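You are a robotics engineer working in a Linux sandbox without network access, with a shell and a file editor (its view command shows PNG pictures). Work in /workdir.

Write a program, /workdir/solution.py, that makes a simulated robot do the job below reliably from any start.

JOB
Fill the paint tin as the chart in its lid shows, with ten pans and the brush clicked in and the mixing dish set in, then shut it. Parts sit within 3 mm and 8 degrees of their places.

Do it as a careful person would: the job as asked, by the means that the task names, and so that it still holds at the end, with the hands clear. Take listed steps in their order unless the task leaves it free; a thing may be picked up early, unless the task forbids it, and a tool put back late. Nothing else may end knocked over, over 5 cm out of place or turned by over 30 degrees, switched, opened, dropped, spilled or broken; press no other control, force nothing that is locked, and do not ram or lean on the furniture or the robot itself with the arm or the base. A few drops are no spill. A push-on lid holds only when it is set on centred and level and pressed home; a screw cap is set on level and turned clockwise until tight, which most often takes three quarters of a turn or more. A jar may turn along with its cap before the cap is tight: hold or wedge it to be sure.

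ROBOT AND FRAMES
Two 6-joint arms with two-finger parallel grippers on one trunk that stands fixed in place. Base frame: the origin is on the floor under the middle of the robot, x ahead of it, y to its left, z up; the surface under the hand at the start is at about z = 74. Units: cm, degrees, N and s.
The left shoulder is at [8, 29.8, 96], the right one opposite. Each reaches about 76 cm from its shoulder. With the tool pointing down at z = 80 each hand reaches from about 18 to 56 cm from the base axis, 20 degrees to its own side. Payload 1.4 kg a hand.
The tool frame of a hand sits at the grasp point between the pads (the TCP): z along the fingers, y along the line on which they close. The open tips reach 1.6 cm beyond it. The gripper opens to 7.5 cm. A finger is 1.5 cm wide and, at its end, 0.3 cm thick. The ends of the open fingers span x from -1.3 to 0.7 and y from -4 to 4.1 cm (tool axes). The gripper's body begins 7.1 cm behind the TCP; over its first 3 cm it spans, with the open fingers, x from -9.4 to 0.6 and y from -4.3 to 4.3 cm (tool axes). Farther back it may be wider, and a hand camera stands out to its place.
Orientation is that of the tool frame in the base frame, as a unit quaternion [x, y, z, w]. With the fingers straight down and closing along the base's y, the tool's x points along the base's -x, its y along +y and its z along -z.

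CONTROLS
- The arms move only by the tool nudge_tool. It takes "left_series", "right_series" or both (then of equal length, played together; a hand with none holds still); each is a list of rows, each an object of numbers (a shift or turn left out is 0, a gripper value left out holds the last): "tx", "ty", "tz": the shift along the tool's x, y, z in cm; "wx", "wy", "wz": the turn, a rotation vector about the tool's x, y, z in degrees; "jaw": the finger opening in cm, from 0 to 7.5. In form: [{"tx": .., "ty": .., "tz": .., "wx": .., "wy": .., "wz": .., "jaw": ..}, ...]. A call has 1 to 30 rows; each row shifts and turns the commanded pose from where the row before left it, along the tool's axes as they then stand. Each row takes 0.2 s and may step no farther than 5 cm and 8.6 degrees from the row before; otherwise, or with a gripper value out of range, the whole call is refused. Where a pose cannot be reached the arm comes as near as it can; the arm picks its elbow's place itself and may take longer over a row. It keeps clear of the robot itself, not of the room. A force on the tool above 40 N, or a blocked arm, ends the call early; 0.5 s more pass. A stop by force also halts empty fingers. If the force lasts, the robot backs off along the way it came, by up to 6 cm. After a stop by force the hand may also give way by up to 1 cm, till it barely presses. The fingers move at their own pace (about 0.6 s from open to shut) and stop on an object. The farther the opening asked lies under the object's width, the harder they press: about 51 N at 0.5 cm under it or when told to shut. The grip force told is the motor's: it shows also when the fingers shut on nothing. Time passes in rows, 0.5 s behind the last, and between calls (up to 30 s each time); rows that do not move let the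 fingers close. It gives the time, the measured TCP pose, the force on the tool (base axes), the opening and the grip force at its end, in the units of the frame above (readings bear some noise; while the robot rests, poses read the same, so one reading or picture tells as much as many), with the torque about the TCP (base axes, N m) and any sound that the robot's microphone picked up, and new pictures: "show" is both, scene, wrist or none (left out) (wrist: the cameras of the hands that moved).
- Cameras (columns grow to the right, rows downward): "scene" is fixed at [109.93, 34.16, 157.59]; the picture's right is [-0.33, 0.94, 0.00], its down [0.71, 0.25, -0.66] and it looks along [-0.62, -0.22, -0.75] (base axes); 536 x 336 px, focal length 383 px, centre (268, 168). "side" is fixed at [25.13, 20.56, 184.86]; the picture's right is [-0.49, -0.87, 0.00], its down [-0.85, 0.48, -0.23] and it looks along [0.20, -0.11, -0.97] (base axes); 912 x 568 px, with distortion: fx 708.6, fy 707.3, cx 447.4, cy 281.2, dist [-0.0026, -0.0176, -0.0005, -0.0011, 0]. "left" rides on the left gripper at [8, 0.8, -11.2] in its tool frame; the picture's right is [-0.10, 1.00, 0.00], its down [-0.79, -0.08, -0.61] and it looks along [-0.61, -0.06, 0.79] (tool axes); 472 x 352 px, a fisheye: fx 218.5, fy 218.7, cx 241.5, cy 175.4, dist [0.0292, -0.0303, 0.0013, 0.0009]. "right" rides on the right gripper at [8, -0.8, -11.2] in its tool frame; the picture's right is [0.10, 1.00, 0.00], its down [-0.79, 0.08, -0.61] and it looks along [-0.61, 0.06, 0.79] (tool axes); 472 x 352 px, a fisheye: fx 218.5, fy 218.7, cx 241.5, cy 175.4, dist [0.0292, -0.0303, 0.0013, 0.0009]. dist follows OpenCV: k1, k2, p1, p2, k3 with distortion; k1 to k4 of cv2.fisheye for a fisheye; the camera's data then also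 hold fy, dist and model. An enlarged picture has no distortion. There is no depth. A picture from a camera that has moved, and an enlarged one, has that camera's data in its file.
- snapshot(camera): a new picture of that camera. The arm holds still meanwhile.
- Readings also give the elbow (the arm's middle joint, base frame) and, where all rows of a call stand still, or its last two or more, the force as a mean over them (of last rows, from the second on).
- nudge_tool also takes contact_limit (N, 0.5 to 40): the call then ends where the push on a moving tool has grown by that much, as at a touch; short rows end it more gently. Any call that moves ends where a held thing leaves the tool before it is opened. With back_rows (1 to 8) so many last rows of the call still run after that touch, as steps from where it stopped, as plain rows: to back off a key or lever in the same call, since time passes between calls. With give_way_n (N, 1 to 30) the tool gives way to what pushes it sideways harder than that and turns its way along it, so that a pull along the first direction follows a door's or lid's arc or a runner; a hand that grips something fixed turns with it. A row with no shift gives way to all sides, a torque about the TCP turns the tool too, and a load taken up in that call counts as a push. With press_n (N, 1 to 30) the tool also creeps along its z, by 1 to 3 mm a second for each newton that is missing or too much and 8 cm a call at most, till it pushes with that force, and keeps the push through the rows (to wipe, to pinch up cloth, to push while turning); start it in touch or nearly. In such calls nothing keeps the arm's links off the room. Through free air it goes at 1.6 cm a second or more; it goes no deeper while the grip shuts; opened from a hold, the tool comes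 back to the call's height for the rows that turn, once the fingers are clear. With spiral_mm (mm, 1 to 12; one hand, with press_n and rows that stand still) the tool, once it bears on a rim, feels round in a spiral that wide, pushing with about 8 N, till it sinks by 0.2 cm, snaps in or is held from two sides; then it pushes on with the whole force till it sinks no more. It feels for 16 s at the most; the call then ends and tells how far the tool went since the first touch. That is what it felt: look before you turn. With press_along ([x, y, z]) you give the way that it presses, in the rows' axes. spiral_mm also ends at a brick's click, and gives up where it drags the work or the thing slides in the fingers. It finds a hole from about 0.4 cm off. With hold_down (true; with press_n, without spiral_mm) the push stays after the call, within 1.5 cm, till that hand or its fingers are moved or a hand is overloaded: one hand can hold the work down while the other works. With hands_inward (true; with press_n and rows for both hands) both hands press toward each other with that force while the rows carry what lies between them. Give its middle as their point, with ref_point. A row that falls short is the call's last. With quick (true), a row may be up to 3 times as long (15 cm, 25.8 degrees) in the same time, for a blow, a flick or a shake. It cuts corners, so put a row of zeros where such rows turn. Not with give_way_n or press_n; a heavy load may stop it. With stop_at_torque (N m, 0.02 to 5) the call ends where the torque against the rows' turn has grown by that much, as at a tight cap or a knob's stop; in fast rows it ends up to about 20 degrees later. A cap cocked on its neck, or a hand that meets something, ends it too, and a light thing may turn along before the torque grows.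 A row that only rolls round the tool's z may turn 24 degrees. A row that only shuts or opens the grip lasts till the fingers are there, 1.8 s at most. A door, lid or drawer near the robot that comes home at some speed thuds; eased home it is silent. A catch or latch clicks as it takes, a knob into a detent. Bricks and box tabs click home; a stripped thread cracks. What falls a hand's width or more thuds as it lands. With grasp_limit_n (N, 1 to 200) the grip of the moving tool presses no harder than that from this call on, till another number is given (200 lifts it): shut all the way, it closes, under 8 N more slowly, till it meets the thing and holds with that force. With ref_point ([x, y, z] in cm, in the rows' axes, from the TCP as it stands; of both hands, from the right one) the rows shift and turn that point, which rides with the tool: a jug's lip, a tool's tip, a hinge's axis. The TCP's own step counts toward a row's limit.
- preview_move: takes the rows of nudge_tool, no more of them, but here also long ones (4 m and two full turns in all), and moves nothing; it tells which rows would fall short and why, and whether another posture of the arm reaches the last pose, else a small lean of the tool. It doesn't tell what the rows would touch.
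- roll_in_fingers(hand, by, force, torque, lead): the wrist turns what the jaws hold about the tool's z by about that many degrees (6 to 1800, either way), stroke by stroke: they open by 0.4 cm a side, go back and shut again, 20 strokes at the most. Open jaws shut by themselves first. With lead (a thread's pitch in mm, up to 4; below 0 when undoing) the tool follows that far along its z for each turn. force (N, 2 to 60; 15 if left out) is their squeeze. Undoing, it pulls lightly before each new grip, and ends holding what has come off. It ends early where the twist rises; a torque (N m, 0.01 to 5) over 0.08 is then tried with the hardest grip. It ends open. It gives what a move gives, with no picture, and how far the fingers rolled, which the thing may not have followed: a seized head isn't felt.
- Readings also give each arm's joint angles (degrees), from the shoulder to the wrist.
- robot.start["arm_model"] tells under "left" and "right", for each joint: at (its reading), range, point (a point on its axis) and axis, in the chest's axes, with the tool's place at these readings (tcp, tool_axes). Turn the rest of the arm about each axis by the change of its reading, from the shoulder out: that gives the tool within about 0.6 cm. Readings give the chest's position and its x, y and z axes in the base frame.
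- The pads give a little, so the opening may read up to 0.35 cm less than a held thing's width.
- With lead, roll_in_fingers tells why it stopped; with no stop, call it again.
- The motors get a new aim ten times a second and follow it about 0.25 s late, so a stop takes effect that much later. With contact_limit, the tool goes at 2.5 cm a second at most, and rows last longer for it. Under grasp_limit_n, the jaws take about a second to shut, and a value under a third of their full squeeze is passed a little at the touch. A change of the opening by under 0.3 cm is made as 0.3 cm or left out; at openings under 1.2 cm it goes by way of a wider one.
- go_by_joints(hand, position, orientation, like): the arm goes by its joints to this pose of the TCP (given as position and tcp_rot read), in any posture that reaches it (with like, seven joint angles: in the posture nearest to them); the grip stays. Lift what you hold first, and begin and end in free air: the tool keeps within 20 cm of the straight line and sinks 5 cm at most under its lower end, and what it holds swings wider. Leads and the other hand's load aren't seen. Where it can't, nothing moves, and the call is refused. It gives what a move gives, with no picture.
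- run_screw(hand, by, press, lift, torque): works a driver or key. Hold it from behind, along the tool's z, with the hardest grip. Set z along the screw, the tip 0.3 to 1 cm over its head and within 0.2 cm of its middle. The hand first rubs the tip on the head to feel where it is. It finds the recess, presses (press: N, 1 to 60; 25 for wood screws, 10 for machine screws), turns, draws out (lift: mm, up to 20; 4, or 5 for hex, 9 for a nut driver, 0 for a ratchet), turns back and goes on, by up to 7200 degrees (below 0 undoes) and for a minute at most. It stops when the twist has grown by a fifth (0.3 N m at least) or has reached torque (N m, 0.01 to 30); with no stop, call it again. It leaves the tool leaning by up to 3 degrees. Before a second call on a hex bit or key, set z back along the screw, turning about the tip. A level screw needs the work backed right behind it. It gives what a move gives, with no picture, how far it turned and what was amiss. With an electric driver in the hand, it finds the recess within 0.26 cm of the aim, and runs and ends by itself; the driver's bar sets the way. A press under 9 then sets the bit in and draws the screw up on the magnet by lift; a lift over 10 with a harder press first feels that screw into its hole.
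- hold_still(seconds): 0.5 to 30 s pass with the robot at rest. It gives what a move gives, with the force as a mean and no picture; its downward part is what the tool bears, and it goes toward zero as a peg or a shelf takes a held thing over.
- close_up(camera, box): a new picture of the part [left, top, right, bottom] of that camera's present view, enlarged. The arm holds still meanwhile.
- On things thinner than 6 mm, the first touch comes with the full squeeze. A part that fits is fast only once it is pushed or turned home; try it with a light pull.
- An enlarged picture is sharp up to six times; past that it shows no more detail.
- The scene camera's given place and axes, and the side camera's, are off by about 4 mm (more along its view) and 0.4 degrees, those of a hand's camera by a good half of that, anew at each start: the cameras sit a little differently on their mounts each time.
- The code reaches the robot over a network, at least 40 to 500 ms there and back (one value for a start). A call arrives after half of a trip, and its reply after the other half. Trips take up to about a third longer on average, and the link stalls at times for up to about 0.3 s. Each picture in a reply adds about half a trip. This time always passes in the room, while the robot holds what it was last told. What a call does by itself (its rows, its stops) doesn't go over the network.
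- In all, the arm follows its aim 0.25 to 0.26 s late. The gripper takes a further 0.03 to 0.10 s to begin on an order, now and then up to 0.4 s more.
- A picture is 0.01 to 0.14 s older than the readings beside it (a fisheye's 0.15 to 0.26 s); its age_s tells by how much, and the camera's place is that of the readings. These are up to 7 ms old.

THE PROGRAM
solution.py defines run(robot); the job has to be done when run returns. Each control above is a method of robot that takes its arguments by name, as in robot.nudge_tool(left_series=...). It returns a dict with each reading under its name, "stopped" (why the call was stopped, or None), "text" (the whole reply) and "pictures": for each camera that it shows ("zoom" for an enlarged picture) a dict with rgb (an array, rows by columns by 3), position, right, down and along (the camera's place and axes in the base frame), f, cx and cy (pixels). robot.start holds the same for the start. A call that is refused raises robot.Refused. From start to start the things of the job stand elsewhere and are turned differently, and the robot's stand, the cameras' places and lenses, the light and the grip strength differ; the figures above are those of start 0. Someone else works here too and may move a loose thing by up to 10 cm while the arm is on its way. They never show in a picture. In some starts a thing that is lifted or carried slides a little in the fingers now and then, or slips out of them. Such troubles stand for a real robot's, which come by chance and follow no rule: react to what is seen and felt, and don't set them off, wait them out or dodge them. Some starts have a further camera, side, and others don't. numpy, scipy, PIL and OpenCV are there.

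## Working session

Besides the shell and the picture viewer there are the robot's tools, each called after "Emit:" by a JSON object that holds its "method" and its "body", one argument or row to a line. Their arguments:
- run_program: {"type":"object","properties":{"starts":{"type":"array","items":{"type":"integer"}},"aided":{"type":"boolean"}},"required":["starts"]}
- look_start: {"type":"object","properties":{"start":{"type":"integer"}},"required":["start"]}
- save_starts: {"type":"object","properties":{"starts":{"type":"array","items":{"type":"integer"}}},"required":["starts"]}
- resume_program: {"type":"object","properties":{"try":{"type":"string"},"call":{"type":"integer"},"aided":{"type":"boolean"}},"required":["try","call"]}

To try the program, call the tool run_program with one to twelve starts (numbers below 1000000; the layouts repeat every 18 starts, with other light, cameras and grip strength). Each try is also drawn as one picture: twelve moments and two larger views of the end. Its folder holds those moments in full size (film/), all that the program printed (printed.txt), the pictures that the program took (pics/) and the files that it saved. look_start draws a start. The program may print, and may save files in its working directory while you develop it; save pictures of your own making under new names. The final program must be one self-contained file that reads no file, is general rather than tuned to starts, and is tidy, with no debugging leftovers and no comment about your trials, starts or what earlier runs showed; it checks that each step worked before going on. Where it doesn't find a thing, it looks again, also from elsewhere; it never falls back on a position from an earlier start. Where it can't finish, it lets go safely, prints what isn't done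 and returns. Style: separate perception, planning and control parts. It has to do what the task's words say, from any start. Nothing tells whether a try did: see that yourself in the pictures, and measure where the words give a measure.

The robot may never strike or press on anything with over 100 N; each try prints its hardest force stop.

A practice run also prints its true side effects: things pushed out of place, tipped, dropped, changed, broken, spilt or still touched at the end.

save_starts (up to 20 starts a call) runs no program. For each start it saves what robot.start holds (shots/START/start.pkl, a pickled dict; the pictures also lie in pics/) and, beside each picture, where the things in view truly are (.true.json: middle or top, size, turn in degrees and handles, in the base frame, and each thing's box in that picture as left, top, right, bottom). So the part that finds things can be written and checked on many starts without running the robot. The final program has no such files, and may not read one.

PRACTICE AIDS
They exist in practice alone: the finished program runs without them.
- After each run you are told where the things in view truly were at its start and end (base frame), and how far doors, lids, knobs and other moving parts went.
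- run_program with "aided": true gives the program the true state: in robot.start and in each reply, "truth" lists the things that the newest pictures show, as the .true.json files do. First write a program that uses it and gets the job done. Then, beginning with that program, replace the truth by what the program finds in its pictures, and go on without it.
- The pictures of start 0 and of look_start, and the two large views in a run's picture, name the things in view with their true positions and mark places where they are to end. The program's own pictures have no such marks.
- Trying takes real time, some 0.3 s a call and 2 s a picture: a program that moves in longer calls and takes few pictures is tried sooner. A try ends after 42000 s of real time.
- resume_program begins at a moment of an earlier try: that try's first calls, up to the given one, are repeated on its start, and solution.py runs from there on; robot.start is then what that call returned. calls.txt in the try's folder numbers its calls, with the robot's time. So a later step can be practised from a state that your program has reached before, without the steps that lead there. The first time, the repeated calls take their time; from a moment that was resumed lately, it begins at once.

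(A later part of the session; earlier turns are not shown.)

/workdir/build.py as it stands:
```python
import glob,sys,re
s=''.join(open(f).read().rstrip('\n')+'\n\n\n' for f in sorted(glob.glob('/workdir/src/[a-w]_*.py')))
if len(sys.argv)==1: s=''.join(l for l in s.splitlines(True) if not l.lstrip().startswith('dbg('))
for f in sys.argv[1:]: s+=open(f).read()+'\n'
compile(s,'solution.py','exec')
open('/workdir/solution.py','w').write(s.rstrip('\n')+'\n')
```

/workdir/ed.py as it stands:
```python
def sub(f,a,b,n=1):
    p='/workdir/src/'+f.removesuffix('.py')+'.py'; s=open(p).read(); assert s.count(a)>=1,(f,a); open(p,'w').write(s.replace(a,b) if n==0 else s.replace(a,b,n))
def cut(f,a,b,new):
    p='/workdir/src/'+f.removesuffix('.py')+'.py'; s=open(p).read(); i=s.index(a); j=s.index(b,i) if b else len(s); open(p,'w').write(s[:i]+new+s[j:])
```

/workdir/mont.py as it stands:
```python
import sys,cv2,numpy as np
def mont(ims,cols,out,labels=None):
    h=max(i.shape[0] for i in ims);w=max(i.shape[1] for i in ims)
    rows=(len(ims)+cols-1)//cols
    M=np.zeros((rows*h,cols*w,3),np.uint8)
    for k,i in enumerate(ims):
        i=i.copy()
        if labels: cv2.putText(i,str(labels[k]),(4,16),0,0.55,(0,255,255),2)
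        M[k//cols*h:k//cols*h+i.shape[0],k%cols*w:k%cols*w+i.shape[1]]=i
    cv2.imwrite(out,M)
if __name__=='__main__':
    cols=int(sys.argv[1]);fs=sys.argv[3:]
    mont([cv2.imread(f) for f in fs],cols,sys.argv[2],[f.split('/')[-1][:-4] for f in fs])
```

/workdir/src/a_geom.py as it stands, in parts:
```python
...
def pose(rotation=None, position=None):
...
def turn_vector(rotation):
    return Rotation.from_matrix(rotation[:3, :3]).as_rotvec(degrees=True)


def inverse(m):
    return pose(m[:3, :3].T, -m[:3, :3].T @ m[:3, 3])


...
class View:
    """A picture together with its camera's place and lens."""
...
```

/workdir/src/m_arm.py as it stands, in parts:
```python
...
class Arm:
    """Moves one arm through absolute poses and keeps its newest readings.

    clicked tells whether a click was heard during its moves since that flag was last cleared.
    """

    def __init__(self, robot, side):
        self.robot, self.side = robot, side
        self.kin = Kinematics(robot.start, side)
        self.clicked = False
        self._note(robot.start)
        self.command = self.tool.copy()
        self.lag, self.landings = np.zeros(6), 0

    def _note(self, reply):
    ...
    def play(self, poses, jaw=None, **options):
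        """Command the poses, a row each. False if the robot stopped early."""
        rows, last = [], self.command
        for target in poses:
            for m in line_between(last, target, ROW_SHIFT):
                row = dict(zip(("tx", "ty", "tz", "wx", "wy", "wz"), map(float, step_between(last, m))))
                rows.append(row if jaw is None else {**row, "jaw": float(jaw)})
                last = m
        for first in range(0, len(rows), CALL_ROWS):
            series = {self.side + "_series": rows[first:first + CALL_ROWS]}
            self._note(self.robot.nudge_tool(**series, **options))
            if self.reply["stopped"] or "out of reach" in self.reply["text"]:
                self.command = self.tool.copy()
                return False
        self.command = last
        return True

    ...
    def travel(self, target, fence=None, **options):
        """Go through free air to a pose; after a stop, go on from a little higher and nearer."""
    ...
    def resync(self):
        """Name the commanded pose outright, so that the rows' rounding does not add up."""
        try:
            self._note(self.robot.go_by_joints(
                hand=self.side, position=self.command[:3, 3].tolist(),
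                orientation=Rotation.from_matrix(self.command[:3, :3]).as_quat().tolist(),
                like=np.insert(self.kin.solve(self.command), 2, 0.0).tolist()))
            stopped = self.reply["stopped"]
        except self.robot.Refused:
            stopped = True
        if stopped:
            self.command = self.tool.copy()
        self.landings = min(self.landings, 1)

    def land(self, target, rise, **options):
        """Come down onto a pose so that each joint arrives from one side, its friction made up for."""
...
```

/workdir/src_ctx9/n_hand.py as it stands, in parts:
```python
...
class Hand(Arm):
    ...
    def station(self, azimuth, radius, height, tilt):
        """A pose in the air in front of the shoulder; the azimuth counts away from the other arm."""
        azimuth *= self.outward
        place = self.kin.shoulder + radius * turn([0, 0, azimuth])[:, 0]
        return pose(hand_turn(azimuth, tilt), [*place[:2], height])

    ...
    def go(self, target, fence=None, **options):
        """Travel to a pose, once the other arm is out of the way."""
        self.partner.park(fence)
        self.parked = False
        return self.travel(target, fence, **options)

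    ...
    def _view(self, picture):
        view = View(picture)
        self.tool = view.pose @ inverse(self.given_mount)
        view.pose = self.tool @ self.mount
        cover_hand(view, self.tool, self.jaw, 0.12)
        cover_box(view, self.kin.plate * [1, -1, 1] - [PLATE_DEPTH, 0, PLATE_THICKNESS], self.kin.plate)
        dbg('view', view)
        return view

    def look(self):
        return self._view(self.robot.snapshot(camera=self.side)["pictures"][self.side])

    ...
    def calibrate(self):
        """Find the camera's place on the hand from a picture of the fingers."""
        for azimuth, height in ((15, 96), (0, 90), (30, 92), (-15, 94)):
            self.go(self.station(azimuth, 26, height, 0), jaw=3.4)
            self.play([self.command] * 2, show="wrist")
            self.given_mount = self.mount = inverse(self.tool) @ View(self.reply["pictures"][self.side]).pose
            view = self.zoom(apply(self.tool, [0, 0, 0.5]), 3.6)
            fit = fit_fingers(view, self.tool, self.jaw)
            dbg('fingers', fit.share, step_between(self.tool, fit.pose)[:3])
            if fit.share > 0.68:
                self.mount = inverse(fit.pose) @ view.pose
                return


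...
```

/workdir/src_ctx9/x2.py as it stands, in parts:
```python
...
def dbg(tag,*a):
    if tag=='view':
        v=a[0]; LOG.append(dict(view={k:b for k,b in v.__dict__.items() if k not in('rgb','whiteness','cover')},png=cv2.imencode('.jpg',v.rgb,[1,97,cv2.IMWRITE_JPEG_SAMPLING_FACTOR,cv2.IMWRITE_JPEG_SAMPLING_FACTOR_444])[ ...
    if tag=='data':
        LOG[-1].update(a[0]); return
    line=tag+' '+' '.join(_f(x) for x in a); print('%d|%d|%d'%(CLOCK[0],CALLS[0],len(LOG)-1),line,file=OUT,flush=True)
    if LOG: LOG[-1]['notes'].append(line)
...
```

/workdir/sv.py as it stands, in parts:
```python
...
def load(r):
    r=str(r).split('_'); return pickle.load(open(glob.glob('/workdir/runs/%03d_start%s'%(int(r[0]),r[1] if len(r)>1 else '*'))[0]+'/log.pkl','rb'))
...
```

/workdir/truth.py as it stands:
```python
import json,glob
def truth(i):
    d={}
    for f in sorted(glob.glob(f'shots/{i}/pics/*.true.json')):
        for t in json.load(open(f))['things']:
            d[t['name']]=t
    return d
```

```bash
cd /workdir && cat > t69.py <<'E'
from dev import *
import os
for n in sorted(int(x) for x in os.listdir('shots') if x.isdigit())[:30]:
    st=pickle.load(open(f'shots/{n}/start.pkl','rb')); o=f'{n:3d}'
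    for s in('left','right'):
        tool=pose(Rotation.from_quat(st[s+'_tcp_rot']).as_matrix(),st[s+'_position'])
        M=inverse(tool)@View(st['pictures'][s]).pose
        o+=f' {s} {np.round(M[:3,3],2)} {np.round(turn_vector(M[:3,:3]),1)}'
    print(o)
print(st.keys()); print({k:v for k,v in st['pictures']['left'].items() if k!='rgb'})
E
python3 t69.py; cat runs/046_start12/pics/008_right.json; echo; cat runs/046_start12/pics/009_zoom.json; grep -n "fingers" runs/046_start12/dbg.txt
```

```text
  0 left [  7.9    0.76 -11.13] [-28.4 -31.3  91.7] right [  7.86  -0.75 -11.31] [-30.6 -27.8  81.2]
  1 left [  7.95   0.8  -11.18] [-28.6 -31.4  91.7] right [  7.95  -0.67 -11.34] [-30.6 -27.8  81. ]
  2 left [  7.91   0.77 -11.18] [-28.5 -31.4  91.8] right [  7.85  -0.77 -11.29] [-30.5 -27.7  81.1]
  3 left [  8.02   0.73 -11.11] [-28.5 -31.4  91.7] right [  8.02  -0.88 -11.33] [-30.6 -27.8  81.1]
  4 left [  7.94   0.74 -11.15] [-28.5 -31.3  91.8] right [  7.87  -0.88 -11.35] [-30.5 -27.7  81.1]
  5 left [  7.97   0.79 -11.14] [-28.4 -31.4  91.9] right [  8.07  -0.84 -11.33] [-30.6 -27.7  81.1]
  6 left [  7.93   0.77 -11.14] [-28.4 -31.3  91.7] right [  7.87  -0.85 -11.33] [-30.5 -27.6  81.1]
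  7 left [  7.98   0.78 -11.13] [-28.4 -31.4  92. ] right [  8.    -0.86 -11.33] [-30.5 -27.6  81.2]
  8 left [  7.94   0.76 -11.22] [-28.5 -31.3  91.6] right [  7.99  -0.86 -11.27] [-30.6 -27.6  81.1]
  9 left [  7.92   0.8  -11.16] [-28.5 -31.3  91.8] right [  7.85  -0.7  -11.36] [-30.5 -27.7  81.2]
 10 left [  7.91   0.75 -11.16] [-28.4 -31.4  91.6] right [  7.88  -0.83 -11.31] [-30.6 -27.8  81. ]
 11 left [  7.94   0.72 -11.16] [-28.4 -31.2  91.8] right [  7.95  -0.88 -11.28] [-30.6 -27.6  81.1]
 12 left [  7.93   0.76 -11.13] [-28.4 -31.3  91.7] right [  7.95  -0.67 -11.34] [-30.6 -27.8  81.1]
 13 left [  7.92   0.75 -11.16] [-28.5 -31.3  91.7] right [  7.86  -0.88 -11.34] [-30.7 -27.7  81.1]
 14 left [  7.94   0.79 -11.15] [-28.4 -31.3  91.7] right [  7.99  -0.7  -11.3 ] [-30.6 -27.7  81.1]
 15 left [  7.98   0.73 -11.16] [-28.4 -31.3  91.7] right [  7.99  -0.91 -11.36] [-30.5 -27.5  81.2]
 16 left [  7.9    0.76 -11.14] [-28.4 -31.3  91.7] right [  7.83  -0.8  -11.36] [-30.6 -27.6  81.2]
 17 left [  7.96   0.81 -11.15] [-28.5 -31.3  91.9] right [  8.02  -0.69 -11.31] [-30.6 -27.7  81.1]
200 left [  7.95   0.78 -11.17] [-28.5 -31.3  91.7] right [  7.91  -0.67 -11.36] [-30.5 -27.7  81. ]
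201 left [  7.97   0.78 -11.17] [-28.5 -31.4  91.7] right [  8.03  -0.75 -11.31] [-30.6 -27.9  81.1]
202 left [  7.89   0.73 -11.13] [-28.5 -31.5  91.7] right [  7.87  -0.82 -11.31] [-30.7 -27.9  81.1]
203 left [  7.96   0.81 -11.13] [-28.4 -31.4  91.8] right [  8.03  -0.7  -11.36] [-30.6 -27.7  81.1]
204 left [  7.96   0.74 -11.15] [-28.4 -31.5  91.8] right [  7.94  -0.93 -11.33] [-30.6 -27.8  81.2]
205 left [  7.97   0.77 -11.17] [-28.4 -31.4  91.7] right [  8.01  -0.82 -11.29] [-30.6 -27.8  81.1]
206 left [  7.98   0.73 -11.16] [-28.3 -31.4  91.7] right [  7.93  -0.89 -11.35] [-30.5 -27.8  81. ]
207 left [  7.97   0.77 -11.17] [-28.4 -31.3  91.8] right [  7.98  -0.82 -11.29] [-30.6 -27.7  81.2]
208 left [  7.94   0.78 -11.14] [-28.5 -31.4  91.7] right [  7.84  -0.75 -11.31] [-30.6 -27.8  81.1]
209 left [  7.93   0.8  -11.15] [-28.3 -31.4  91.8] right [  7.84  -0.76 -11.28] [-30.5 -27.7  81.1]
210 left [  7.92   0.8  -11.17] [-28.3 -31.3  91.7] right [  7.93  -0.67 -11.33] [-30.6 -27.7  81. ]
211 left [  7.94   0.72 -11.16] [-28.4 -31.3  91.7] right [  7.88  -0.86 -11.29] [-30.5 -27.7  81.1]
dict_keys(['stopped', 'text', 'clock', 'left_position', 'left_tcp_rot', 'left_contact_force', 'left_moment', 'left_grip_width', 'left_gripper_force', 'left_joint angles', 'left_elbow', 'right_position', 'right_tcp_rot', 'right_contact_force', 'right_moment', 'right_grip_width', 'right_gripper_force', 'right_joint angles', 'right_elbow', 'chest position', 'chest axes', 'pictures', 'arm_model'])
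{'position': array([ 20.42,  32.74, 107.29]), 'right': array([0.116, 0.993, 0.009]), 'down': array([ 0.786, -0.097,  0.61 ]), 'along': array([ 0.607, -0.063, -0.792]), 'f': 218.5, 'cx': 241.5, 'cy': 175.4, 'fy': 218.7, 'dist': array([ 0.029, -0.03 ,  0.001,  0.001]), 'model': 'fisheye', 'age_s': 0.193}
{"position": [23.15, -35.45, 107.81], "right": [0.1555, 0.9879, -0.0055], "down": [0.7756, -0.1187, 0.62], "along": [0.6118, -0.1007, -0.7845], "f": 218.5, "cx": 241.5, "cy": 175.4, "fy": 218.7, "dist": [0.0292, -0.0303, 0.0013, 0.0009], "model": "fisheye", "age_s": 0.229}
{"position": [23.15, -35.45, 107.8], "right": [0.1555, 0.9879, -0.0055], "down": [0.7756, -0.1187, 0.6199], "along": [0.6117, -0.1007, -0.7846], "f": 880.4, "cx": 244.7, "cy": 299.0, "age_s": 0.229}1:10|8|0 fingers 0.85 [-0.05  0.02 -0.03]
2:17|14|1 fingers 0.94 [ 0.13 -0.01 -0.08]
```

```bash
cd /workdir && cat > e.py <<'E'
def do_job(hands,scene):
    for hand in reversed(hands):
        def M(tag,pic): 
            m=inverse(hand.tool)@View(pic).pose; dbg('M',hand.side,tag,m[:3,3],turn_vector(m[:3,:3]),hand.joints)
        M('start',hand.robot.start['pictures'][hand.side]) if hand.side=='left' else 0
        for az,r,h in ((15,26,96),(0,40,85),(-30,55,82),(-45,58,80)):
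            hand.go(hand.station(az,r,h,0),jaw=3.4)
            hand.play([hand.command]*2,show='wrist'); M('same',hand.reply['pictures'][hand.side])
            s=hand.robot.snapshot(camera=hand.side); M('snap',s['pictures'][hand.side])
            hand.play([hand.command]*2,show='wrist'); M('same',hand.reply['pictures'][hand.side])
            hand.land(hand.command,1.2); s=hand.robot.snapshot(camera=hand.side); M('land',s['pictures'][hand.side])
        print(list(s.keys()),s['text'])
    return ['experiment']
E
python3 build.py e.py src/x2.py
```

```text
(no output)
```

Emit:
{"method": "run_program", "body": {
  "starts": [12,3],
  "aided": true
}}

```text
start 12: the program ran to its end; ended at 89 s after 63 calls; force stops 0; side effects: none; picture: runs/047_start12/film.png
truly, at the start (base frame, cm): paint tin middle [44.2, 9.9, 75.4], turned 94.0 degrees; mixing dish middle [54.0, 27.9, 75.3], turned -92.0 degrees; yellow paint pan middle [38.4, 37.8, 74.9], turned 147.0 degrees; orange paint pan middle [58.0, -8.5, 75.3], turned 102.0 degrees; red paint pan middle [55.5, 45.5, 75.3], turned -122.0 degrees; pink paint pan middle [52.0, -7.9, 75.3], turned 104.0 degrees; purple paint pan middle [49.3, 50.1, 75.3], turned -152.0 degrees; blue paint pan middle [42.2, -4.8, 75.3], turned 29.0 degrees; teal paint pan middle [62.4, -24.3, 75.3], turned 129.0 degrees; green paint pan middle [44.2, 30.5, 75.3], turned 67.0 degrees; brown paint pan middle [66.9, -7.1, 75.3], turned 31.0 degrees; black paint pan middle [46.9, 25.7, 75.3], turned 26.0 degrees; pocket brush middle [62.9, 44.7, 75.8], turned -89.0 degrees; paint tin lid middle [32.4, 9.1, 75.4], turned to 180.0 degrees (shut 0.0, open 180.0); grey paint pan middle [55.0, 32.7, 75.3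], turned -79.0 degrees; white paint pan middle [48.0, -20.4, 75.3], turned -91.0 degrees
truly, at the end (base frame, cm): paint tin middle [44.2, 9.9, 75.4], turned 94.0 degrees; mixing dish middle [54.0, 27.9, 75.3], turned -92.0 degrees; yellow paint pan middle [38.4, 37.8, 74.9], turned 147.0 degrees; orange paint pan middle [58.0, -8.5, 75.3], turned 102.0 degrees; red paint pan middle [55.5, 45.5, 75.3], turned -122.0 degrees; pink paint pan middle [52.0, -7.9, 75.3], turned 104.0 degrees; purple paint pan middle [49.3, 50.1, 75.3], turned -152.0 degrees; blue paint pan middle [42.2, -4.8, 75.3], turned 29.0 degrees; teal paint pan middle [62.4, -24.3, 75.3], turned 129.0 degrees; green paint pan middle [44.2, 30.5, 75.3], turned 67.0 degrees; brown paint pan middle [66.9, -7.1, 75.3], turned 31.0 degrees; black paint pan middle [46.9, 25.7, 75.3], turned 26.0 degrees; pocket brush middle [62.9, 44.7, 75.8], turned -89.0 degrees; grey paint pan middle [55.0, 32.7, 75.3], turned -79.0 degrees; white paint pan middle [48.0, -20.4, 75.3], turned -91.0 degrees; paint tin lid middle [32.4, 9.1, 75.4], turned to 180.0 degrees (shut 0.0, open 180.0)
truly, parts that move: paint tin lid turns from 0 (shut) to 180 (open) degrees: 180 at the start, 180 to 180 on the way, 180 at the end
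['stopped', 'text', 'taken', 'truth', 'pictures'] taken
['stopped', 'text', 'taken', 'truth', 'pictures'] taken
Not done: experiment.

start 3: the program ran to its end; ended at 79 s after 62 calls; force stops 0; side effects: none; picture: runs/047_start3/film.png
truly, at the start (base frame, cm): paint tin middle [41.1, 19.2, 75.4], turned -133.0 degrees; mixing dish middle [57.8, 46.3, 75.3], turned -148.0 degrees; yellow paint pan middle [48.9, 52.1, 75.3], turned -2.0 degrees; orange paint pan middle [53.2, -21.2, 75.3], turned -132.0 degrees; red paint pan middle [62.5, 21.8, 75.3], turned -78.0 degrees; pink paint pan middle [40.7, -8.1, 75.2], turned 141.0 degrees; purple paint pan middle [62.0, 27.3, 75.3], turned -163.0 degrees; blue paint pan middle [46.0, -4.0, 75.3], turned 126.0 degrees; teal paint pan middle [61.8, -19.7, 75.3], turned -134.0 degrees; green paint pan middle [50.8, 42.5, 75.3], turned 55.0 degrees; brown paint pan middle [62.0, -9.6, 75.3], turned 105.0 degrees; black paint pan middle [45.0, 45.8, 75.3], turned 76.0 degrees; pocket brush middle [64.2, 50.2, 75.8], turned -90.0 degrees; grey paint pan middle [56.1, 38.3, 75.3], turned -80.0 degrees; white paint pan middle [48.6, -14.8, 75.3], turned -91.0 degrees; paint tin lid middle [49.8, 11.2, 75.4], turned to 180.0 degrees (shut 0.0, open 180.0)
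truly, at the end (base frame, cm): paint tin middle [41.1, 19.2, 75.4], turned -133.0 degrees; mixing dish middle [57.8, 46.3, 75.3], turned -148.0 degrees; yellow paint pan middle [48.9, 52.1, 75.3], turned -2.0 degrees; orange paint pan middle [53.2, -21.2, 75.3], turned -132.0 degrees; red paint pan middle [62.5, 21.8, 75.3], turned -78.0 degrees; pink paint pan middle [40.7, -8.1, 75.2], turned 141.0 degrees; purple paint pan middle [62.0, 27.3, 75.3], turned -163.0 degrees; blue paint pan middle [46.0, -4.0, 75.3], turned 126.0 degrees; teal paint pan middle [61.8, -19.7, 75.3], turned -134.0 degrees; green paint pan middle [50.8, 42.5, 75.3], turned 55.0 degrees; brown paint pan middle [62.0, -9.6, 75.3], turned 105.0 degrees; black paint pan middle [45.0, 45.8, 75.3], turned 76.0 degrees; pocket brush middle [64.2, 50.2, 75.8], turned -90.0 degrees; grey paint pan middle [56.1, 38.3, 75.3], turned -80.0 degrees
truly, parts that move: paint tin lid turns from 0 (shut) to 180 (open) degrees: 180 at the start, 180 to 180 on the way, 180 at the end
['stopped', 'text', 'taken', 'truth', 'pictures'] taken
['stopped', 'text', 'taken', 'truth', 'pictures'] taken
Not done: experiment.
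```

```bash
cd /workdir && cat runs/047_start12/dbg.txt runs/047_start3/dbg.txt | cut -d' ' -f2-
```

```text
M right same [  7.96  -0.66 -11.36] [-30.48 -27.72  81.12] [-15.01   6.32 101.    71.84  90.23  -0.3 ]
M right snap [  7.96  -0.66 -11.35] [-30.48 -27.71  81.12] [-15.01   6.32 101.    71.84  90.23  -0.3 ]
M right same [  7.94  -0.67 -11.35] [-30.46 -27.7   81.13] [-15.     6.29 101.05  71.81  90.23  -0.29]
M right land [  7.99  -0.63 -11.3 ] [-30.46 -27.87  81.1 ] [-14.98   7.84 101.61  71.28  89.75  -0.03]
M right same [  7.94  -0.67 -11.31] [-30.46 -27.75  81.07] [-0.16 41.82 76.17 62.   89.77 -0.04]
M right snap [  7.93  -0.67 -11.31] [-30.46 -27.76  81.07] [-0.16 41.82 76.17 62.   89.77 -0.04]
M right same [  7.94  -0.67 -11.31] [-30.47 -27.77  81.06] [-0.16 41.87 76.09 62.04 89.77 -0.04]
M right land [  7.94  -0.69 -11.33] [-30.52 -27.85  81.06] [-0.08 42.26 75.43 61.63 90.   -0.07]
STOP nudge_tool None (right hand out of reach, approached as far as the arm can: row 10 (row 10: joint 4 at its end (1 is at the sho) [27. 76.  0. 17. 86. 90. -0.] (-2.10 -2.10 0.40)
M right same [  7.9   -0.69 -11.29] [-30.56 -27.68  81.04] [26.95 76.77 13.76 87.3  89.81  0.  ]
M right snap [  7.9   -0.69 -11.29] [-30.56 -27.68  81.04] [26.95 76.77 13.76 87.3  89.81  0.  ]
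M right same [  7.89  -0.69 -11.29] [-30.57 -27.69  81.04] [26.96 76.78 13.76 87.3  89.81  0.01]
M right land [  7.89  -0.69 -11.29] [-30.57 -27.69  81.04] [26.96 76.78 13.76 87.3  89.81  0.01]
STOP nudge_tool None (right hand out of reach, approached as far as the arm can: row 7 (row 7: the arm can't take that pose from thi) [42. 77.  0. 22. 81. 90. -0.] (-3.50 -3.50 -0.80)
M right same [  7.88  -0.7  -11.36] [-30.53 -27.72  81.09] [42.42 77.08 21.65 81.97 89.6  -0.03]
M right snap [  7.88  -0.7  -11.36] [-30.53 -27.72  81.09] [42.42 77.08 21.65 81.97 89.6  -0.03]
M right same [  7.88  -0.69 -11.36] [-30.53 -27.72  81.09] [42.41 76.98 21.86 81.87 89.6  -0.04]
M right land [  7.87  -0.69 -11.33] [-30.44 -27.7   81.18] [42.44 75.35 23.8  80.51 89.76 -0.01]
M left start [ 7.94 -8.46 -7.93] [-20.72 -44.93 127.31] [-38.03   3.66  98.19  79.66  90.53  -0.56]
M left same [  7.92   0.79 -11.16] [-28.34 -31.42  91.78] [-14.99   5.94 101.23  71.44  90.04  -0.28]
M left snap [  7.92   0.79 -11.15] [-28.33 -31.41  91.78] [-14.99   5.94 101.23  71.44  90.04  -0.28]
M left same [  7.95   0.81 -11.15] [-28.31 -31.39  91.78] [-14.96   5.97 101.19  71.45  90.05  -0.25]
M left land [  7.95   0.78 -11.17] [-28.4  -31.41  91.74] [-15.2    7.58 101.73  70.95  89.8   -0.13]
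M left same [  8.     0.81 -11.15] [-28.37 -31.49  91.74] [-0.07 41.95 76.25 61.91 89.66 -0.06]
M left snap [  7.99   0.81 -11.15] [-28.37 -31.49  91.74] [-0.07 41.95 76.25 61.91 89.66 -0.06]
M left same [  8.     0.81 -11.15] [-28.39 -31.5   91.73] [-0.07 41.98 76.21 61.93 89.66 -0.06]
M left land [  7.96   0.83 -11.11] [-28.41 -31.53  91.73] [-0.01 42.38 75.32 61.73 89.89  0.  ]
STOP nudge_tool None (left hand out of reach, approached as far as the arm can: row 10 (row 10: joint 4 at its end (1 is at the shou) [27. 76.  0. 18. 85. 89.  0.] (-2.10 1.40 1.00)
M left same [  7.95   0.82 -11.17] [-28.38 -31.42  91.78] [27.24 75.56 18.19 85.03 89.35  0.19]
M left snap [  7.95   0.82 -11.17] [-28.38 -31.42  91.78] [27.24 75.56 18.19 85.03 89.35  0.19]
M left same [  7.97   0.83 -11.17] [-28.39 -31.43  91.78] [27.24 76.03 17.21 85.54 89.35  0.19]
M left land [  7.96   0.8  -11.17] [-28.46 -31.38  91.75] [27.11 73.41 22.61 82.52 89.29  0.16]
STOP nudge_tool None (left hand out of reach, approached as far as the arm can: row 6 (row 6: the arm can't take that pose from this) [42. 78.  0. 16. 84. 89.  0.] (-0.80 0.40 1.80)
M left same [  7.96   0.82 -11.17] [-28.36 -31.44  91.74] [42.2  76.97 17.76 83.64 89.28  0.28]
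M left snap [  7.96   0.82 -11.17] [-28.36 -31.44  91.74] [42.2  76.97 17.76 83.64 89.28  0.28]
M left same [  7.96   0.82 -11.17] [-28.35 -31.43  91.74] [42.2  76.97 17.76 83.64 89.28  0.28]
M left land [  7.95   0.78 -11.15] [-28.62 -31.56  91.71] [42.09 75.94 20.59 82.1  89.3   0.17]
M right same [  7.97  -0.9  -11.33] [-30.61 -27.74  81.11] [-14.89   6.52 101.08  71.64  90.48  -0.18]
M right snap [  7.97  -0.9  -11.33] [-30.61 -27.74  81.11] [-14.89   6.52 101.08  71.64  90.48  -0.18]
M right same [  7.98  -0.88 -11.33] [-30.52 -27.81  81.08] [-14.96   6.52 101.11  71.63  90.36  -0.24]
M right land [  7.97  -0.92 -11.34] [-30.55 -27.71  81.09] [-15.17   7.3  102.16  70.67  89.9   -0.09]
M right same [  8.    -0.87 -11.34] [-30.52 -27.75  81.03] [-0.08 42.02 75.84 62.25 89.77 -0.63]
M right snap [  8.    -0.87 -11.33] [-30.52 -27.75  81.03] [-0.08 42.02 75.84 62.25 89.77 -0.63]
M right same [  8.    -0.87 -11.33] [-30.53 -27.76  81.03] [-0.08 42.05 75.8  62.27 89.77 -0.63]
M right land [  8.02  -0.88 -11.25] [-30.41 -27.66  81.08] [ 0.03 42.42 75.43 61.81 89.77  0.05]
STOP nudge_tool None (right hand out of reach, approached as far as the arm can: row 10 (row 10: joint 4 at its end (1 is at the sho) [27. 77.  0. 18. 86. 90. -0.] (-0.50 1.00 -0.20)
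M right same [  8.06  -0.8  -11.34] [-30.5  -27.67  81.18] [27.42 76.72 19.59 85.45 89.46 -0.59]
M right snap [  8.05  -0.81 -11.34] [-30.51 -27.67  81.18] [27.42 76.72 19.59 85.45 89.46 -0.59]
M right same [  8.06  -0.8  -11.35] [-30.51 -27.67  81.18] [27.42 76.72 19.59 85.45 89.46 -0.59]
M right land [  8.1   -0.84 -11.26] [-30.23 -27.41  81.25] [27.25 74.42 21.16 84.31 89.55 -0.39]
STOP nudge_tool None (right hand out of reach, approached as far as the arm can: row 6 (row 6: the arm can't take that pose from thi) [42. 78.  0. 18. 83. 90. -0.] (-3.40 -2.20 1.90)
M right same [  8.06  -0.84 -11.34] [-30.59 -27.71  81.12] [42.27 80.14 15.69 84.94 89.46 -0.53]
M right snap [  8.06  -0.84 -11.35] [-30.6  -27.72  81.12] [42.27 80.14 15.69 84.94 89.46 -0.53]
M right same [  8.07  -0.82 -11.35] [-30.5  -27.78  81.09] [42.24 80.16 15.6  84.98 89.35 -0.56]
M right land [  8.07  -0.82 -11.35] [-30.51 -27.79  81.09] [42.24 80.16 15.6  84.98 89.35 -0.56]
M left start [ 7.4  -3.64 -7.7 ] [-19.4  -44.33 127.39] [-37.45   3.04  98.16  79.48  90.48  -0.35]
M left same [  7.98   0.77 -11.14] [-28.43 -31.41  91.81] [-15.05   6.59 101.07  71.62  90.14  -0.23]
M left snap [  7.98   0.77 -11.14] [-28.42 -31.41  91.81] [-15.05   6.59 101.07  71.62  90.14  -0.23]
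M left same [  7.99   0.77 -11.14] [-28.41 -31.4   91.82] [-15.05   6.6  101.09  71.6   90.14  -0.23]
M left land [  7.96   0.76 -11.16] [-28.44 -31.43  91.68] [-15.07   7.49 101.79  70.76  89.77   0.11]
M left same [  7.94   0.76 -11.15] [-28.32 -31.32  91.72] [-0.16 41.76 76.24 61.54 89.66  0.08]
M left snap [  7.94   0.76 -11.15] [-28.32 -31.32  91.72] [-0.16 41.76 76.24 61.54 89.66  0.08]
M left same [  7.94   0.76 -11.15] [-28.33 -31.33  91.73] [-0.16 41.79 76.2  61.56 89.66  0.08]
M left land [  7.97   0.72 -11.15] [-28.46 -31.35  91.79] [-0.13 42.29 75.33 61.81 89.88 -0.24]
STOP nudge_tool None (left hand out of reach, approached as far as the arm can: row 10 (row 10: joint 4 at its end (1 is at the shou) [27. 76.  0. 19. 82. 90.  0.] (-3.20 2.70 0.20)
M left same [  7.96   0.72 -11.13] [-28.43 -31.4   91.73] [27.13 77.46 15.76 83.95 89.51  0.19]
M left snap [  7.96   0.72 -11.13] [-28.43 -31.4   91.73] [27.13 77.46 15.76 83.95 89.51  0.19]
M left same [  7.95   0.72 -11.13] [-28.42 -31.39  91.73] [27.14 77.02 16.66 83.48 89.51  0.2 ]
M left land [  7.99   0.75 -11.14] [-28.55 -31.48  91.81] [27.08 74.47 21.97 80.61 89.53  0.02]
STOP nudge_tool None (left hand out of reach, approached as far as the arm can: row 6 (row 6: the arm can't take that pose from this) [42. 79.  0. 15. 84. 89.  0.] (0.20 -0.60 0.30)
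M left same [  7.99   0.73 -11.17] [-28.55 -31.42  91.75] [42.02 81.14 13.76 84.34 89.31  0.2 ]
M left snap [  7.99   0.73 -11.17] [-28.56 -31.42  91.75] [42.02 81.14 13.76 84.34 89.31  0.2 ]
M left same [  7.99   0.72 -11.19] [-28.46 -31.39  91.75] [42.02 80.08 15.91 83.15 89.35  0.19]
M left land [  7.99   0.72 -11.19] [-28.46 -31.39  91.75] [42.02 80.08 15.91 83.15 89.35  0.19]
```

```bash
cd /workdir
python3 - <<'E'
from ed import *
sub('m_arm','''        self.clicked = False
        self._note(robot.start)''','''        self.clicked, self.rested = False, True
        self._note(robot.start)''')
sub('m_arm','''        rows, last = [], self.command
''','''        rows, last, self.rested = [], self.command, False
''')
sub('m_arm','''        self.landings = min(self.landings, 1)
''','''        self.landings, self.rested = min(self.landings, 1), True
''')
sub('m_arm','''since that flag was last cleared.
''','''since that flag was last cleared;
    rested, whether it had time to come to rest before its newest readings.
''')
sub('n_hand','''        view = View(picture)
        self.tool''','''        """A picture's pose shows how far the arm has crept; at rest it is tied to the readings anew."""
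        view = View(picture)
        if self.rested:
            self.given_mount = inverse(self.tool) @ view.pose
        self.tool''')
sub('n_hand','''            self.play([self.command] * 2, show="wrist")
            self.given_mount = self.mount = inverse(self.tool) @ View(self.reply["pictures"][self.side]).pose
''','''            self.look()
            self.mount = self.given_mount
''')
E
cat src/i_grasp.py src/g_scene.py
```

```text
# =============================================================================
# Planning: how to take a part, and where to put it down on the way
# =============================================================================

HOVER = 5.0
TILTS = (-26, -18, -10, -3, 4, 11, 18, 25, 32, 38)
FAR_TILTS = (43, 48, 52)
DETOUR_COST = 7.0
LEAFLET_SLOPE = 0.27

# Outer points of the gripper's body, its camera and the wrist, in the tool's frame.
HAND_POINTS = np.array([[x, y, -7.1] for x in (-9.4, 0.6) for y in (-4.3, 4.3)]
                       + [[10.4, y, -12.0] for y in (-2.5, 2.5)]
                       + [[12.5, 0.0, -16.6], [-9.0, -4.0, -17.0], [-9.0, 4.0, -17.0]])


def unlikeness(tool, tools):
    """About the angle, in radians, by which each of many poses is turned from a given one."""
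    return np.sqrt(np.maximum(3.0 - np.sum(tool[:3, :3] * tools[..., :3, :3], axis=(-1, -2)), 0.0))


def beyond_fence(fence, tools):
    """How far the hand reaches into the space where the leaflet may stand."""
    if fence is None:
        return np.zeros(np.shape(tools)[:-2])
    points = carried(tools, HAND_POINTS)
    return np.maximum((points @ fence[0] - fence[1] - LEAFLET_SLOPE * (points[..., 2] - TABLE_Z)).max(-1), 0.0)


def finger_points(opening, ups=(0.0, 0.5, 1.0, 1.6)):
    return np.array([[x, side * (opening / 2 + y), TIP_Z - up] for up in ups for side in (-1, 1)
                     for x in (-0.6 - 0.75 * up, 0.6) for y in (0.0, 0.28 + 0.18 * up)])


def grasp_tool(tilt, lean, opening, depth):
    """The tool round the origin, closing along y, with its lowest corner a depth below."""
    level = pose(hand_turn(0, tilt)) @ shift(0.1 - np.clip(tilt / 70, -0.5, 0.55), 0, -TIP_Z)
    lowest = apply(spin(x=lean) @ level, finger_points(opening, (0.0,)))[:, 2].min()
    return spin(x=lean) @ shift(z=-(depth + lowest) / np.cos(np.radians(lean))) @ level


class Grasp:
    """A way to take a part. tool is in the part's frame; lying has z up and y across the fingers."""

    def __init__(self, lying, width, depth, tilt, lean=0.0, twist=0.0, fits_seat=False):
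        self.lying, self.width, self.tilt, self.lean, self.fits_seat = lying, width, tilt, lean, fits_seat
        twisted = np.radians(abs(twist))
        self.opening = width / np.cos(twisted) + 1.3 * np.tan(twisted) + (1.7 if width > 1.5 else 0.9)
        self.tool = lying @ spin(z=twist) @ grasp_tool(tilt, lean, self.opening, depth)
        self.cost = ((tilt - 6) / 24) ** 2 + (lean / 9) ** 2 + (twist / 20) ** 2

    def miss(self, part, tool):
        """How far a tool is from this grasp, as a share of what may be allowed."""
        error = (tool[:3, 3] - (part.pose @ self.tool)[:3, 3]) @ (part.pose @ self.lying)[:3, :3]
        return float(np.max(np.abs(error) / [0.25, 0.45 if self.width > 1.5 else 0.2, 0.12]))


def grasps_of(part):
    """All the ways to take a part as it lies."""
    if part.name == "brush":
        return [Grasp(shift(y=-0.9) @ spin(z=yaw) @ shift(y=lean / 200), 0.9, 0.36, tilt, lean, fits_seat=True)
                for yaw in (-90, 90) for tilt in TILTS[1:-2] for lean in range(-32, 33, 4)]
    axis = int(np.argmax(np.abs(part.pose[2, :3])))
    up = np.eye(3)[axis] * np.sign(part.pose[2, axis])
    grasps = []
    for across, sign in itertools.product({0, 1, 2} - {axis}, (-1, 1)):
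        closing, width = np.eye(3)[across] * sign, 2 * part.half[across]
        if width > 6.0:
            continue
        lying = pose(np.column_stack([np.cross(closing, up), closing, up]))
        if up[2] > 0 and across == (part.name != "dish"):
            grasps += [Grasp(lying, width, part.half[2] - 0.46, tilt, fits_seat=True) for tilt in TILTS]
        grasps += [Grasp(lying, width, 0.25 if axis == 2 else 0.0, tilt, lean, twist) for tilt in TILTS + FAR_TILTS
                   for lean in (-8, 0, 8) for twist in (-40, -20, 0, 20, 40)]
    return grasps


def pose_cost(kin, tools, fence=None):
    """The cost of bringing the tool down to each of these poses."""
    return ((kin.strain(tools) + kin.strain(shift(z=HOVER) @ tools)) / 2
            + (beyond_fence(fence, tools) / 2.0) ** 2)


def take_costs(kin, scene, part, grasps):
    tools = part.pose @ np.array([grasp.tool for grasp in grasps])
    fingers = carried(tools, np.array([finger_points(grasp.opening) for grasp in grasps]))
    ground = part.corners[:, 2].min()
    costs = pose_cost(kin, tools, scene.fence) + [grasp.cost for grasp in grasps]
    costs += (np.maximum(ground + 0.05 - fingers[..., 2].min(-1), 0.0) / 0.07) ** 2
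    costs += (np.maximum(ground + 2.5 - carried(tools, HAND_POINTS)[..., 2].min(-1), 0.0) / 0.5) ** 2
    for box in scene.obstacles(part):
        costs += (np.maximum(0.5 - box.distance(fingers).min(-1), 0.0) / 0.13) ** 2
    for failed in scene.failures:
        if part.apart(failed[:3, 3]) < 3.5:
            costs += np.maximum(2.5 - 4.0 * unlikeness(failed, tools), 0.0)
    return costs


def roll_of(tool):
    """How far a tool, given in the brush's frame, leans round the brush."""
    return np.degrees(np.arctan2(-tool[0, 2], -tool[2, 2]))


def in_fingers(part, tool):
    """The part in the tool's frame, once the fingers have closed on it."""
    held = inverse(tool) @ part.pose
    held[1, 3] = 0.0
    return part.at(held @ spin(y=roll_of(inverse(held))) if part.name == "brush" else held)


def seat_choices(name, seat, tool):
    """The poses in the tin that count as seated for a part held by this tool (in its frame)."""
    if name == "brush":
        return [(seat @ spin(y=lean - roll_of(tool)), (lean / 7) ** 2) for lean in (0, -7, 7, -14, 14)]
    return [(seat, 0.0), (seat @ spin(z=180), 0.0)]


def plan_seat(kin, scene, name, tool):
    """The cost and the pose in the tin of the best way to seat a part held by this tool."""
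    seats, costs = zip(*seat_choices(name, scene.seats[name], tool))
    costs = pose_cost(kin, scene.tin @ np.array(seats) @ tool) + costs
    return costs.min(), seats[int(costs.argmin())]


def seat_costs(kin, scene, name, grasps):
    return np.array([plan_seat(kin, scene, name, grasp.tool)[0] + ((grasp.tilt - 5) / 24) ** 2
                     if grasp.fits_seat and name in scene.seats else np.inf for grasp in grasps])


def seating_grasps(name):
    return [grasp for grasp in grasps_of(Part(name, shift())) if grasp.fits_seat and not grasp.lean]


def seating_cost(kins, scene, name):
    """How hard a part's seat is to reach for the arm that reaches it best."""
    return min(seat_costs(kin, scene, name, seating_grasps(name)).min() for kin in kins)


def filling_cost(kins, scene):
    """How hard the empty seats are to reach, where the tin stands."""
    return 4.0 * max(seating_cost(kins, scene, name) for name in scene.seats if name not in scene.seated)


def righting_tilts(grasp):
    """The tilts at which a toppled pan, taken by this grasp, falls toward upright when set down."""
    paint = grasp.lying[2, :3]
    if paint[2] < -0.5:
        return [tilt for tilt in TILTS + FAR_TILTS[:2] if abs(tilt - grasp.tilt) >= 70]
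    return [tilt for tilt in TILTS if (tilt - grasp.tilt) * paint[0] >= 44]


def plan_grasp(kin, scene, part, near=None):
    """The cost of the best grasp of a part, the grasp, and whether it leads straight to the seat.

    Of grasps that are about as good, one turned like the tool pose near is chosen.
    """
    grasps = grasps_of(part)
    if not part.upright:
        grasps = [grasp for grasp in grasps if righting_tilts(grasp)] or grasps
    onward = seat_costs(kin, scene, part.name, grasps)
    costs = take_costs(kin, scene, part, grasps) + np.minimum(onward, DETOUR_COST)
    if near is not None:
        costs += unlikeness(near, part.pose @ np.array([grasp.tool for grasp in grasps]))
    best = int(np.argmin(costs))
    return costs[best], grasps[best], bool(onward[best] < DETOUR_COST)


def righting_holds(grasp):
    """The tool's possible poses, in the frame of a pan lying flat, when it puts a toppled pan down."""
    if not righting_tilts(grasp):
        return [inverse(grasp.lying) @ grasp.tool]
    across = spin(z=90 * (grasp.width < 2.5))
    return [across @ grasp_tool(tilt, 0, grasp.width, -0.3) for tilt in righting_tilts(grasp)]


def free_places(scene):
    """Places among the parts that nothing known is near."""
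    normal, far = scene.fence
    along = np.cross(UP, normal)
    middle = scene.tin[:3, 3] @ along
    places = np.array([normal * (far - back) + along * (middle + side) + LYING_Z * UP
                       for back in np.arange(6.0, 36.0, 2.5) for side in np.arange(-30.0, 30.1, 2.5)])
    clear = np.array([not scene.on_tin(place, 5.5) for place in places])
    for part in scene.loose:
        clear &= part.distance(places) > (4.0 if part.name == "blank" else 5.0)
    return places[clear]


def plan_set_downs(kin, kins, scene, name, holds):
    """Tool poses, best first, that put a part down where one of the arms can take it to its seat.

    holds lists the tool's possible poses in the frame of the part lying upright.
    """
    places = free_places(scene)
    lies = np.array([pose(turn([0, 0, yaw]), place) for place in places for yaw in range(0, 360, 15)])
    grasps = seating_grasps(name)
    onward = np.full(len(lies), 30.0)
    for other in kins:
        for grasp, cost in zip(grasps, seat_costs(other, scene, name, grasps)):
            if cost < DETOUR_COST:
                onward = np.minimum(onward, cost + grasp.cost + pose_cost(other, lies @ grasp.tool, scene.fence))
    back = scene.fence[1] - lies[:, :3, 3] @ scene.fence[0]
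    onward += ((back - 16.0) / 10.0) ** 2 + np.linalg.norm((lies - scene.tin)[:, :2, 3], axis=1) / 40.0
    costs = np.array([onward + pose_cost(kin, lies @ hold, scene.fence) for hold in holds])
    plans = []
    while len(plans) < 8 and np.isfinite(costs).any():
        hold, lie = np.unravel_index(np.argmin(costs), costs.shape)
        plans.append((lies[lie], holds[hold]))
        costs[:, np.linalg.norm((lies - lies[lie])[:, :2, 3], axis=1) < 3.0] = np.inf
    return plans


def within_reach(kin, scene, part):
    """The part; or, if it seems to lie just beyond reach, the part drawn a little nearer."""
    if part.apart(kin.shoulder) < 60.0 or np.isfinite(plan_grasp(kin, scene, part)[0]):
        return part
    return part.at(pose(position=3.0 * unit((kin.shoulder - part.position) * [1, 1, 0])) @ part.pose)
# =============================================================================
# Perception: what is known of the table
# =============================================================================


class Scene:
    """The tin, the loose parts and the parts already in the tin, as last seen."""

    def __init__(self):
        self.tin, self.raised, self.chart = None, 0.0, None
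        self.loose, self.seated = [], set()
        self.fence, self.rest = None, None
        self.failures, self.lost_at, self.searches = [], {}, collections.Counter()

    @property
    def seats(self):
        """Each part's pose in the tin, in the order of the leaflet: two rows, dish, brush."""
        seats = {}
        for row in (range(5), range(5, 10)):
            for i in sorted(row, key=lambda i: length(apply(self.tin, [*CELLS[i], 0])[:2])):
                seats[self.chart[i]] = shift(*CELLS[i], TIN_FLOOR + PAN_HALF[2])
        return {**seats, "dish": DISH_SEAT, "brush": BRUSH_SEAT}

    def with_tin(self, tin):
        other = copy.copy(self)
        other.tin = tin
        return other

    def get(self, name):
        return max((part for part in self.loose if part.name == name), key=lambda part: part.share, default=None)

    def stand_in(self, name, within=np.inf):
        """The toppled pan, its paint not in sight, that is most likely the one of this name; or None.

        With within, it has to lie so near to where that pan was lost.
        """
        def away(part):
            return part.apart(self.lost_at[name]) if name in self.lost_at else 100.0

        blanks = [part for part in self.loose if part.name == "blank" and name in self.chart and away(part) < within
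                  and part.position @ self.fence[0] < self.fence[1] + 5.0]
        return max(blanks, key=lambda part: part.share + 0.5 * (abs(part.pose[2, 2]) < 0.6) - away(part) / 20.0,
                   default=None)

    def missing(self):
        return [name for name in self.seats if name not in self.seated and self.get(name) is None]

    def forget(self, part):
        self.loose = [other for other in self.loose if other.name != part.name or other.apart(part.position) > 3.0]

    def seat(self, name):
        self.seated.add(name)
        self.loose = [part for part in self.loose if part.name != name or not self.on_tin(part.position, 1.0)]

    def in_seat(self, part):
        return part.name in self.seats and part.apart((self.tin @ self.seats[part.name])[:3, 3]) < 0.6

    def on_tin(self, place, margin):
        x, y, _ = apply(inverse(self.tin), place)
        return abs(x) < TIN_HALF[0] + margin and abs(y - TIN_HALF[1]) < 2 * TIN_HALF[1] + margin

    def absorb(self, parts, tin_too=False):
        """Take in newly seen parts; those on the tin only if asked."""
        for part in parts:
            if self.on_tin(part.position, 0.0) and not (tin_too and self.is_stray(part)):
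                continue
            if part.name == "blank" and any(other.name != "blank" and other.distance(part.position) < 1.5
                                            for other in self.loose):
                continue
            self.loose = [other for other in self.loose if other.apart(part.position) >
                          (5.0 if other.name == part.name != "blank" else 1.5 + (other.name == "blank"))]
            self.loose.append(part)

    def is_stray(self, part):
        """Whether what is seen on the tin is a loose part, and neither a seated one nor a patch of the chart."""
        if part.name in (*self.seated, "blank") or any(part.apart(other.position) < 0.8 for other in self.seated_parts()):
            return False
        if apply(inverse(self.tin), part.position)[1] < TIN_HALF[1]:
            return True
        patches = [apply(self.tin, [x, LID_Y + y, CHART_Z]) for (x, y), name in zip(CELLS, self.chart) if name == part.name]
        return part.share > (0.9 if any(part.apart(patch) < 1.0 for patch in patches) else 0.75)

    def seated_parts(self):
        return [Part(name, self.tin @ seat) for name, seat in self.seats.items() if name in self.seated]

    def obstacles(self, part):
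        """Boxes that the fingers have to keep clear of when they take a part."""
        boxes = [other for other in self.loose if other.name != "blank" and other.apart(part.position) > 1.0]
        for middle in (0.0, LID_Y):
            for a, b, _ in rectangle_sides([0, middle, TIN_RIM / 2], *(TIN_HALF - 0.15), 0.0):
                half = np.abs(b - a) / 2 + [0.15, 0.15, TIN_RIM / 2]
                boxes.append(Part("wall", self.tin @ pose(position=(a + b) / 2), half=half))
        return [box for box in boxes + self.seated_parts() if box.distance(part.position) < 8.0]

    def set_fence(self):
        """Take the strip in which the parts lie as known ground; the leaflet stands beyond it."""
        points = np.concatenate([part.corners for part in self.loose if part.name in self.seats])[:, :2]
        middle, (a, b), angle = cv2.minAreaRect(points.astype(np.float32))
        normal = turn([0, 0, angle + 90 * (a > b)])[:, 0]
        normal *= np.sign(normal[:2] @ middle)
        self.fence = normal, float(np.max(points @ normal[:2])) + 1.5
```

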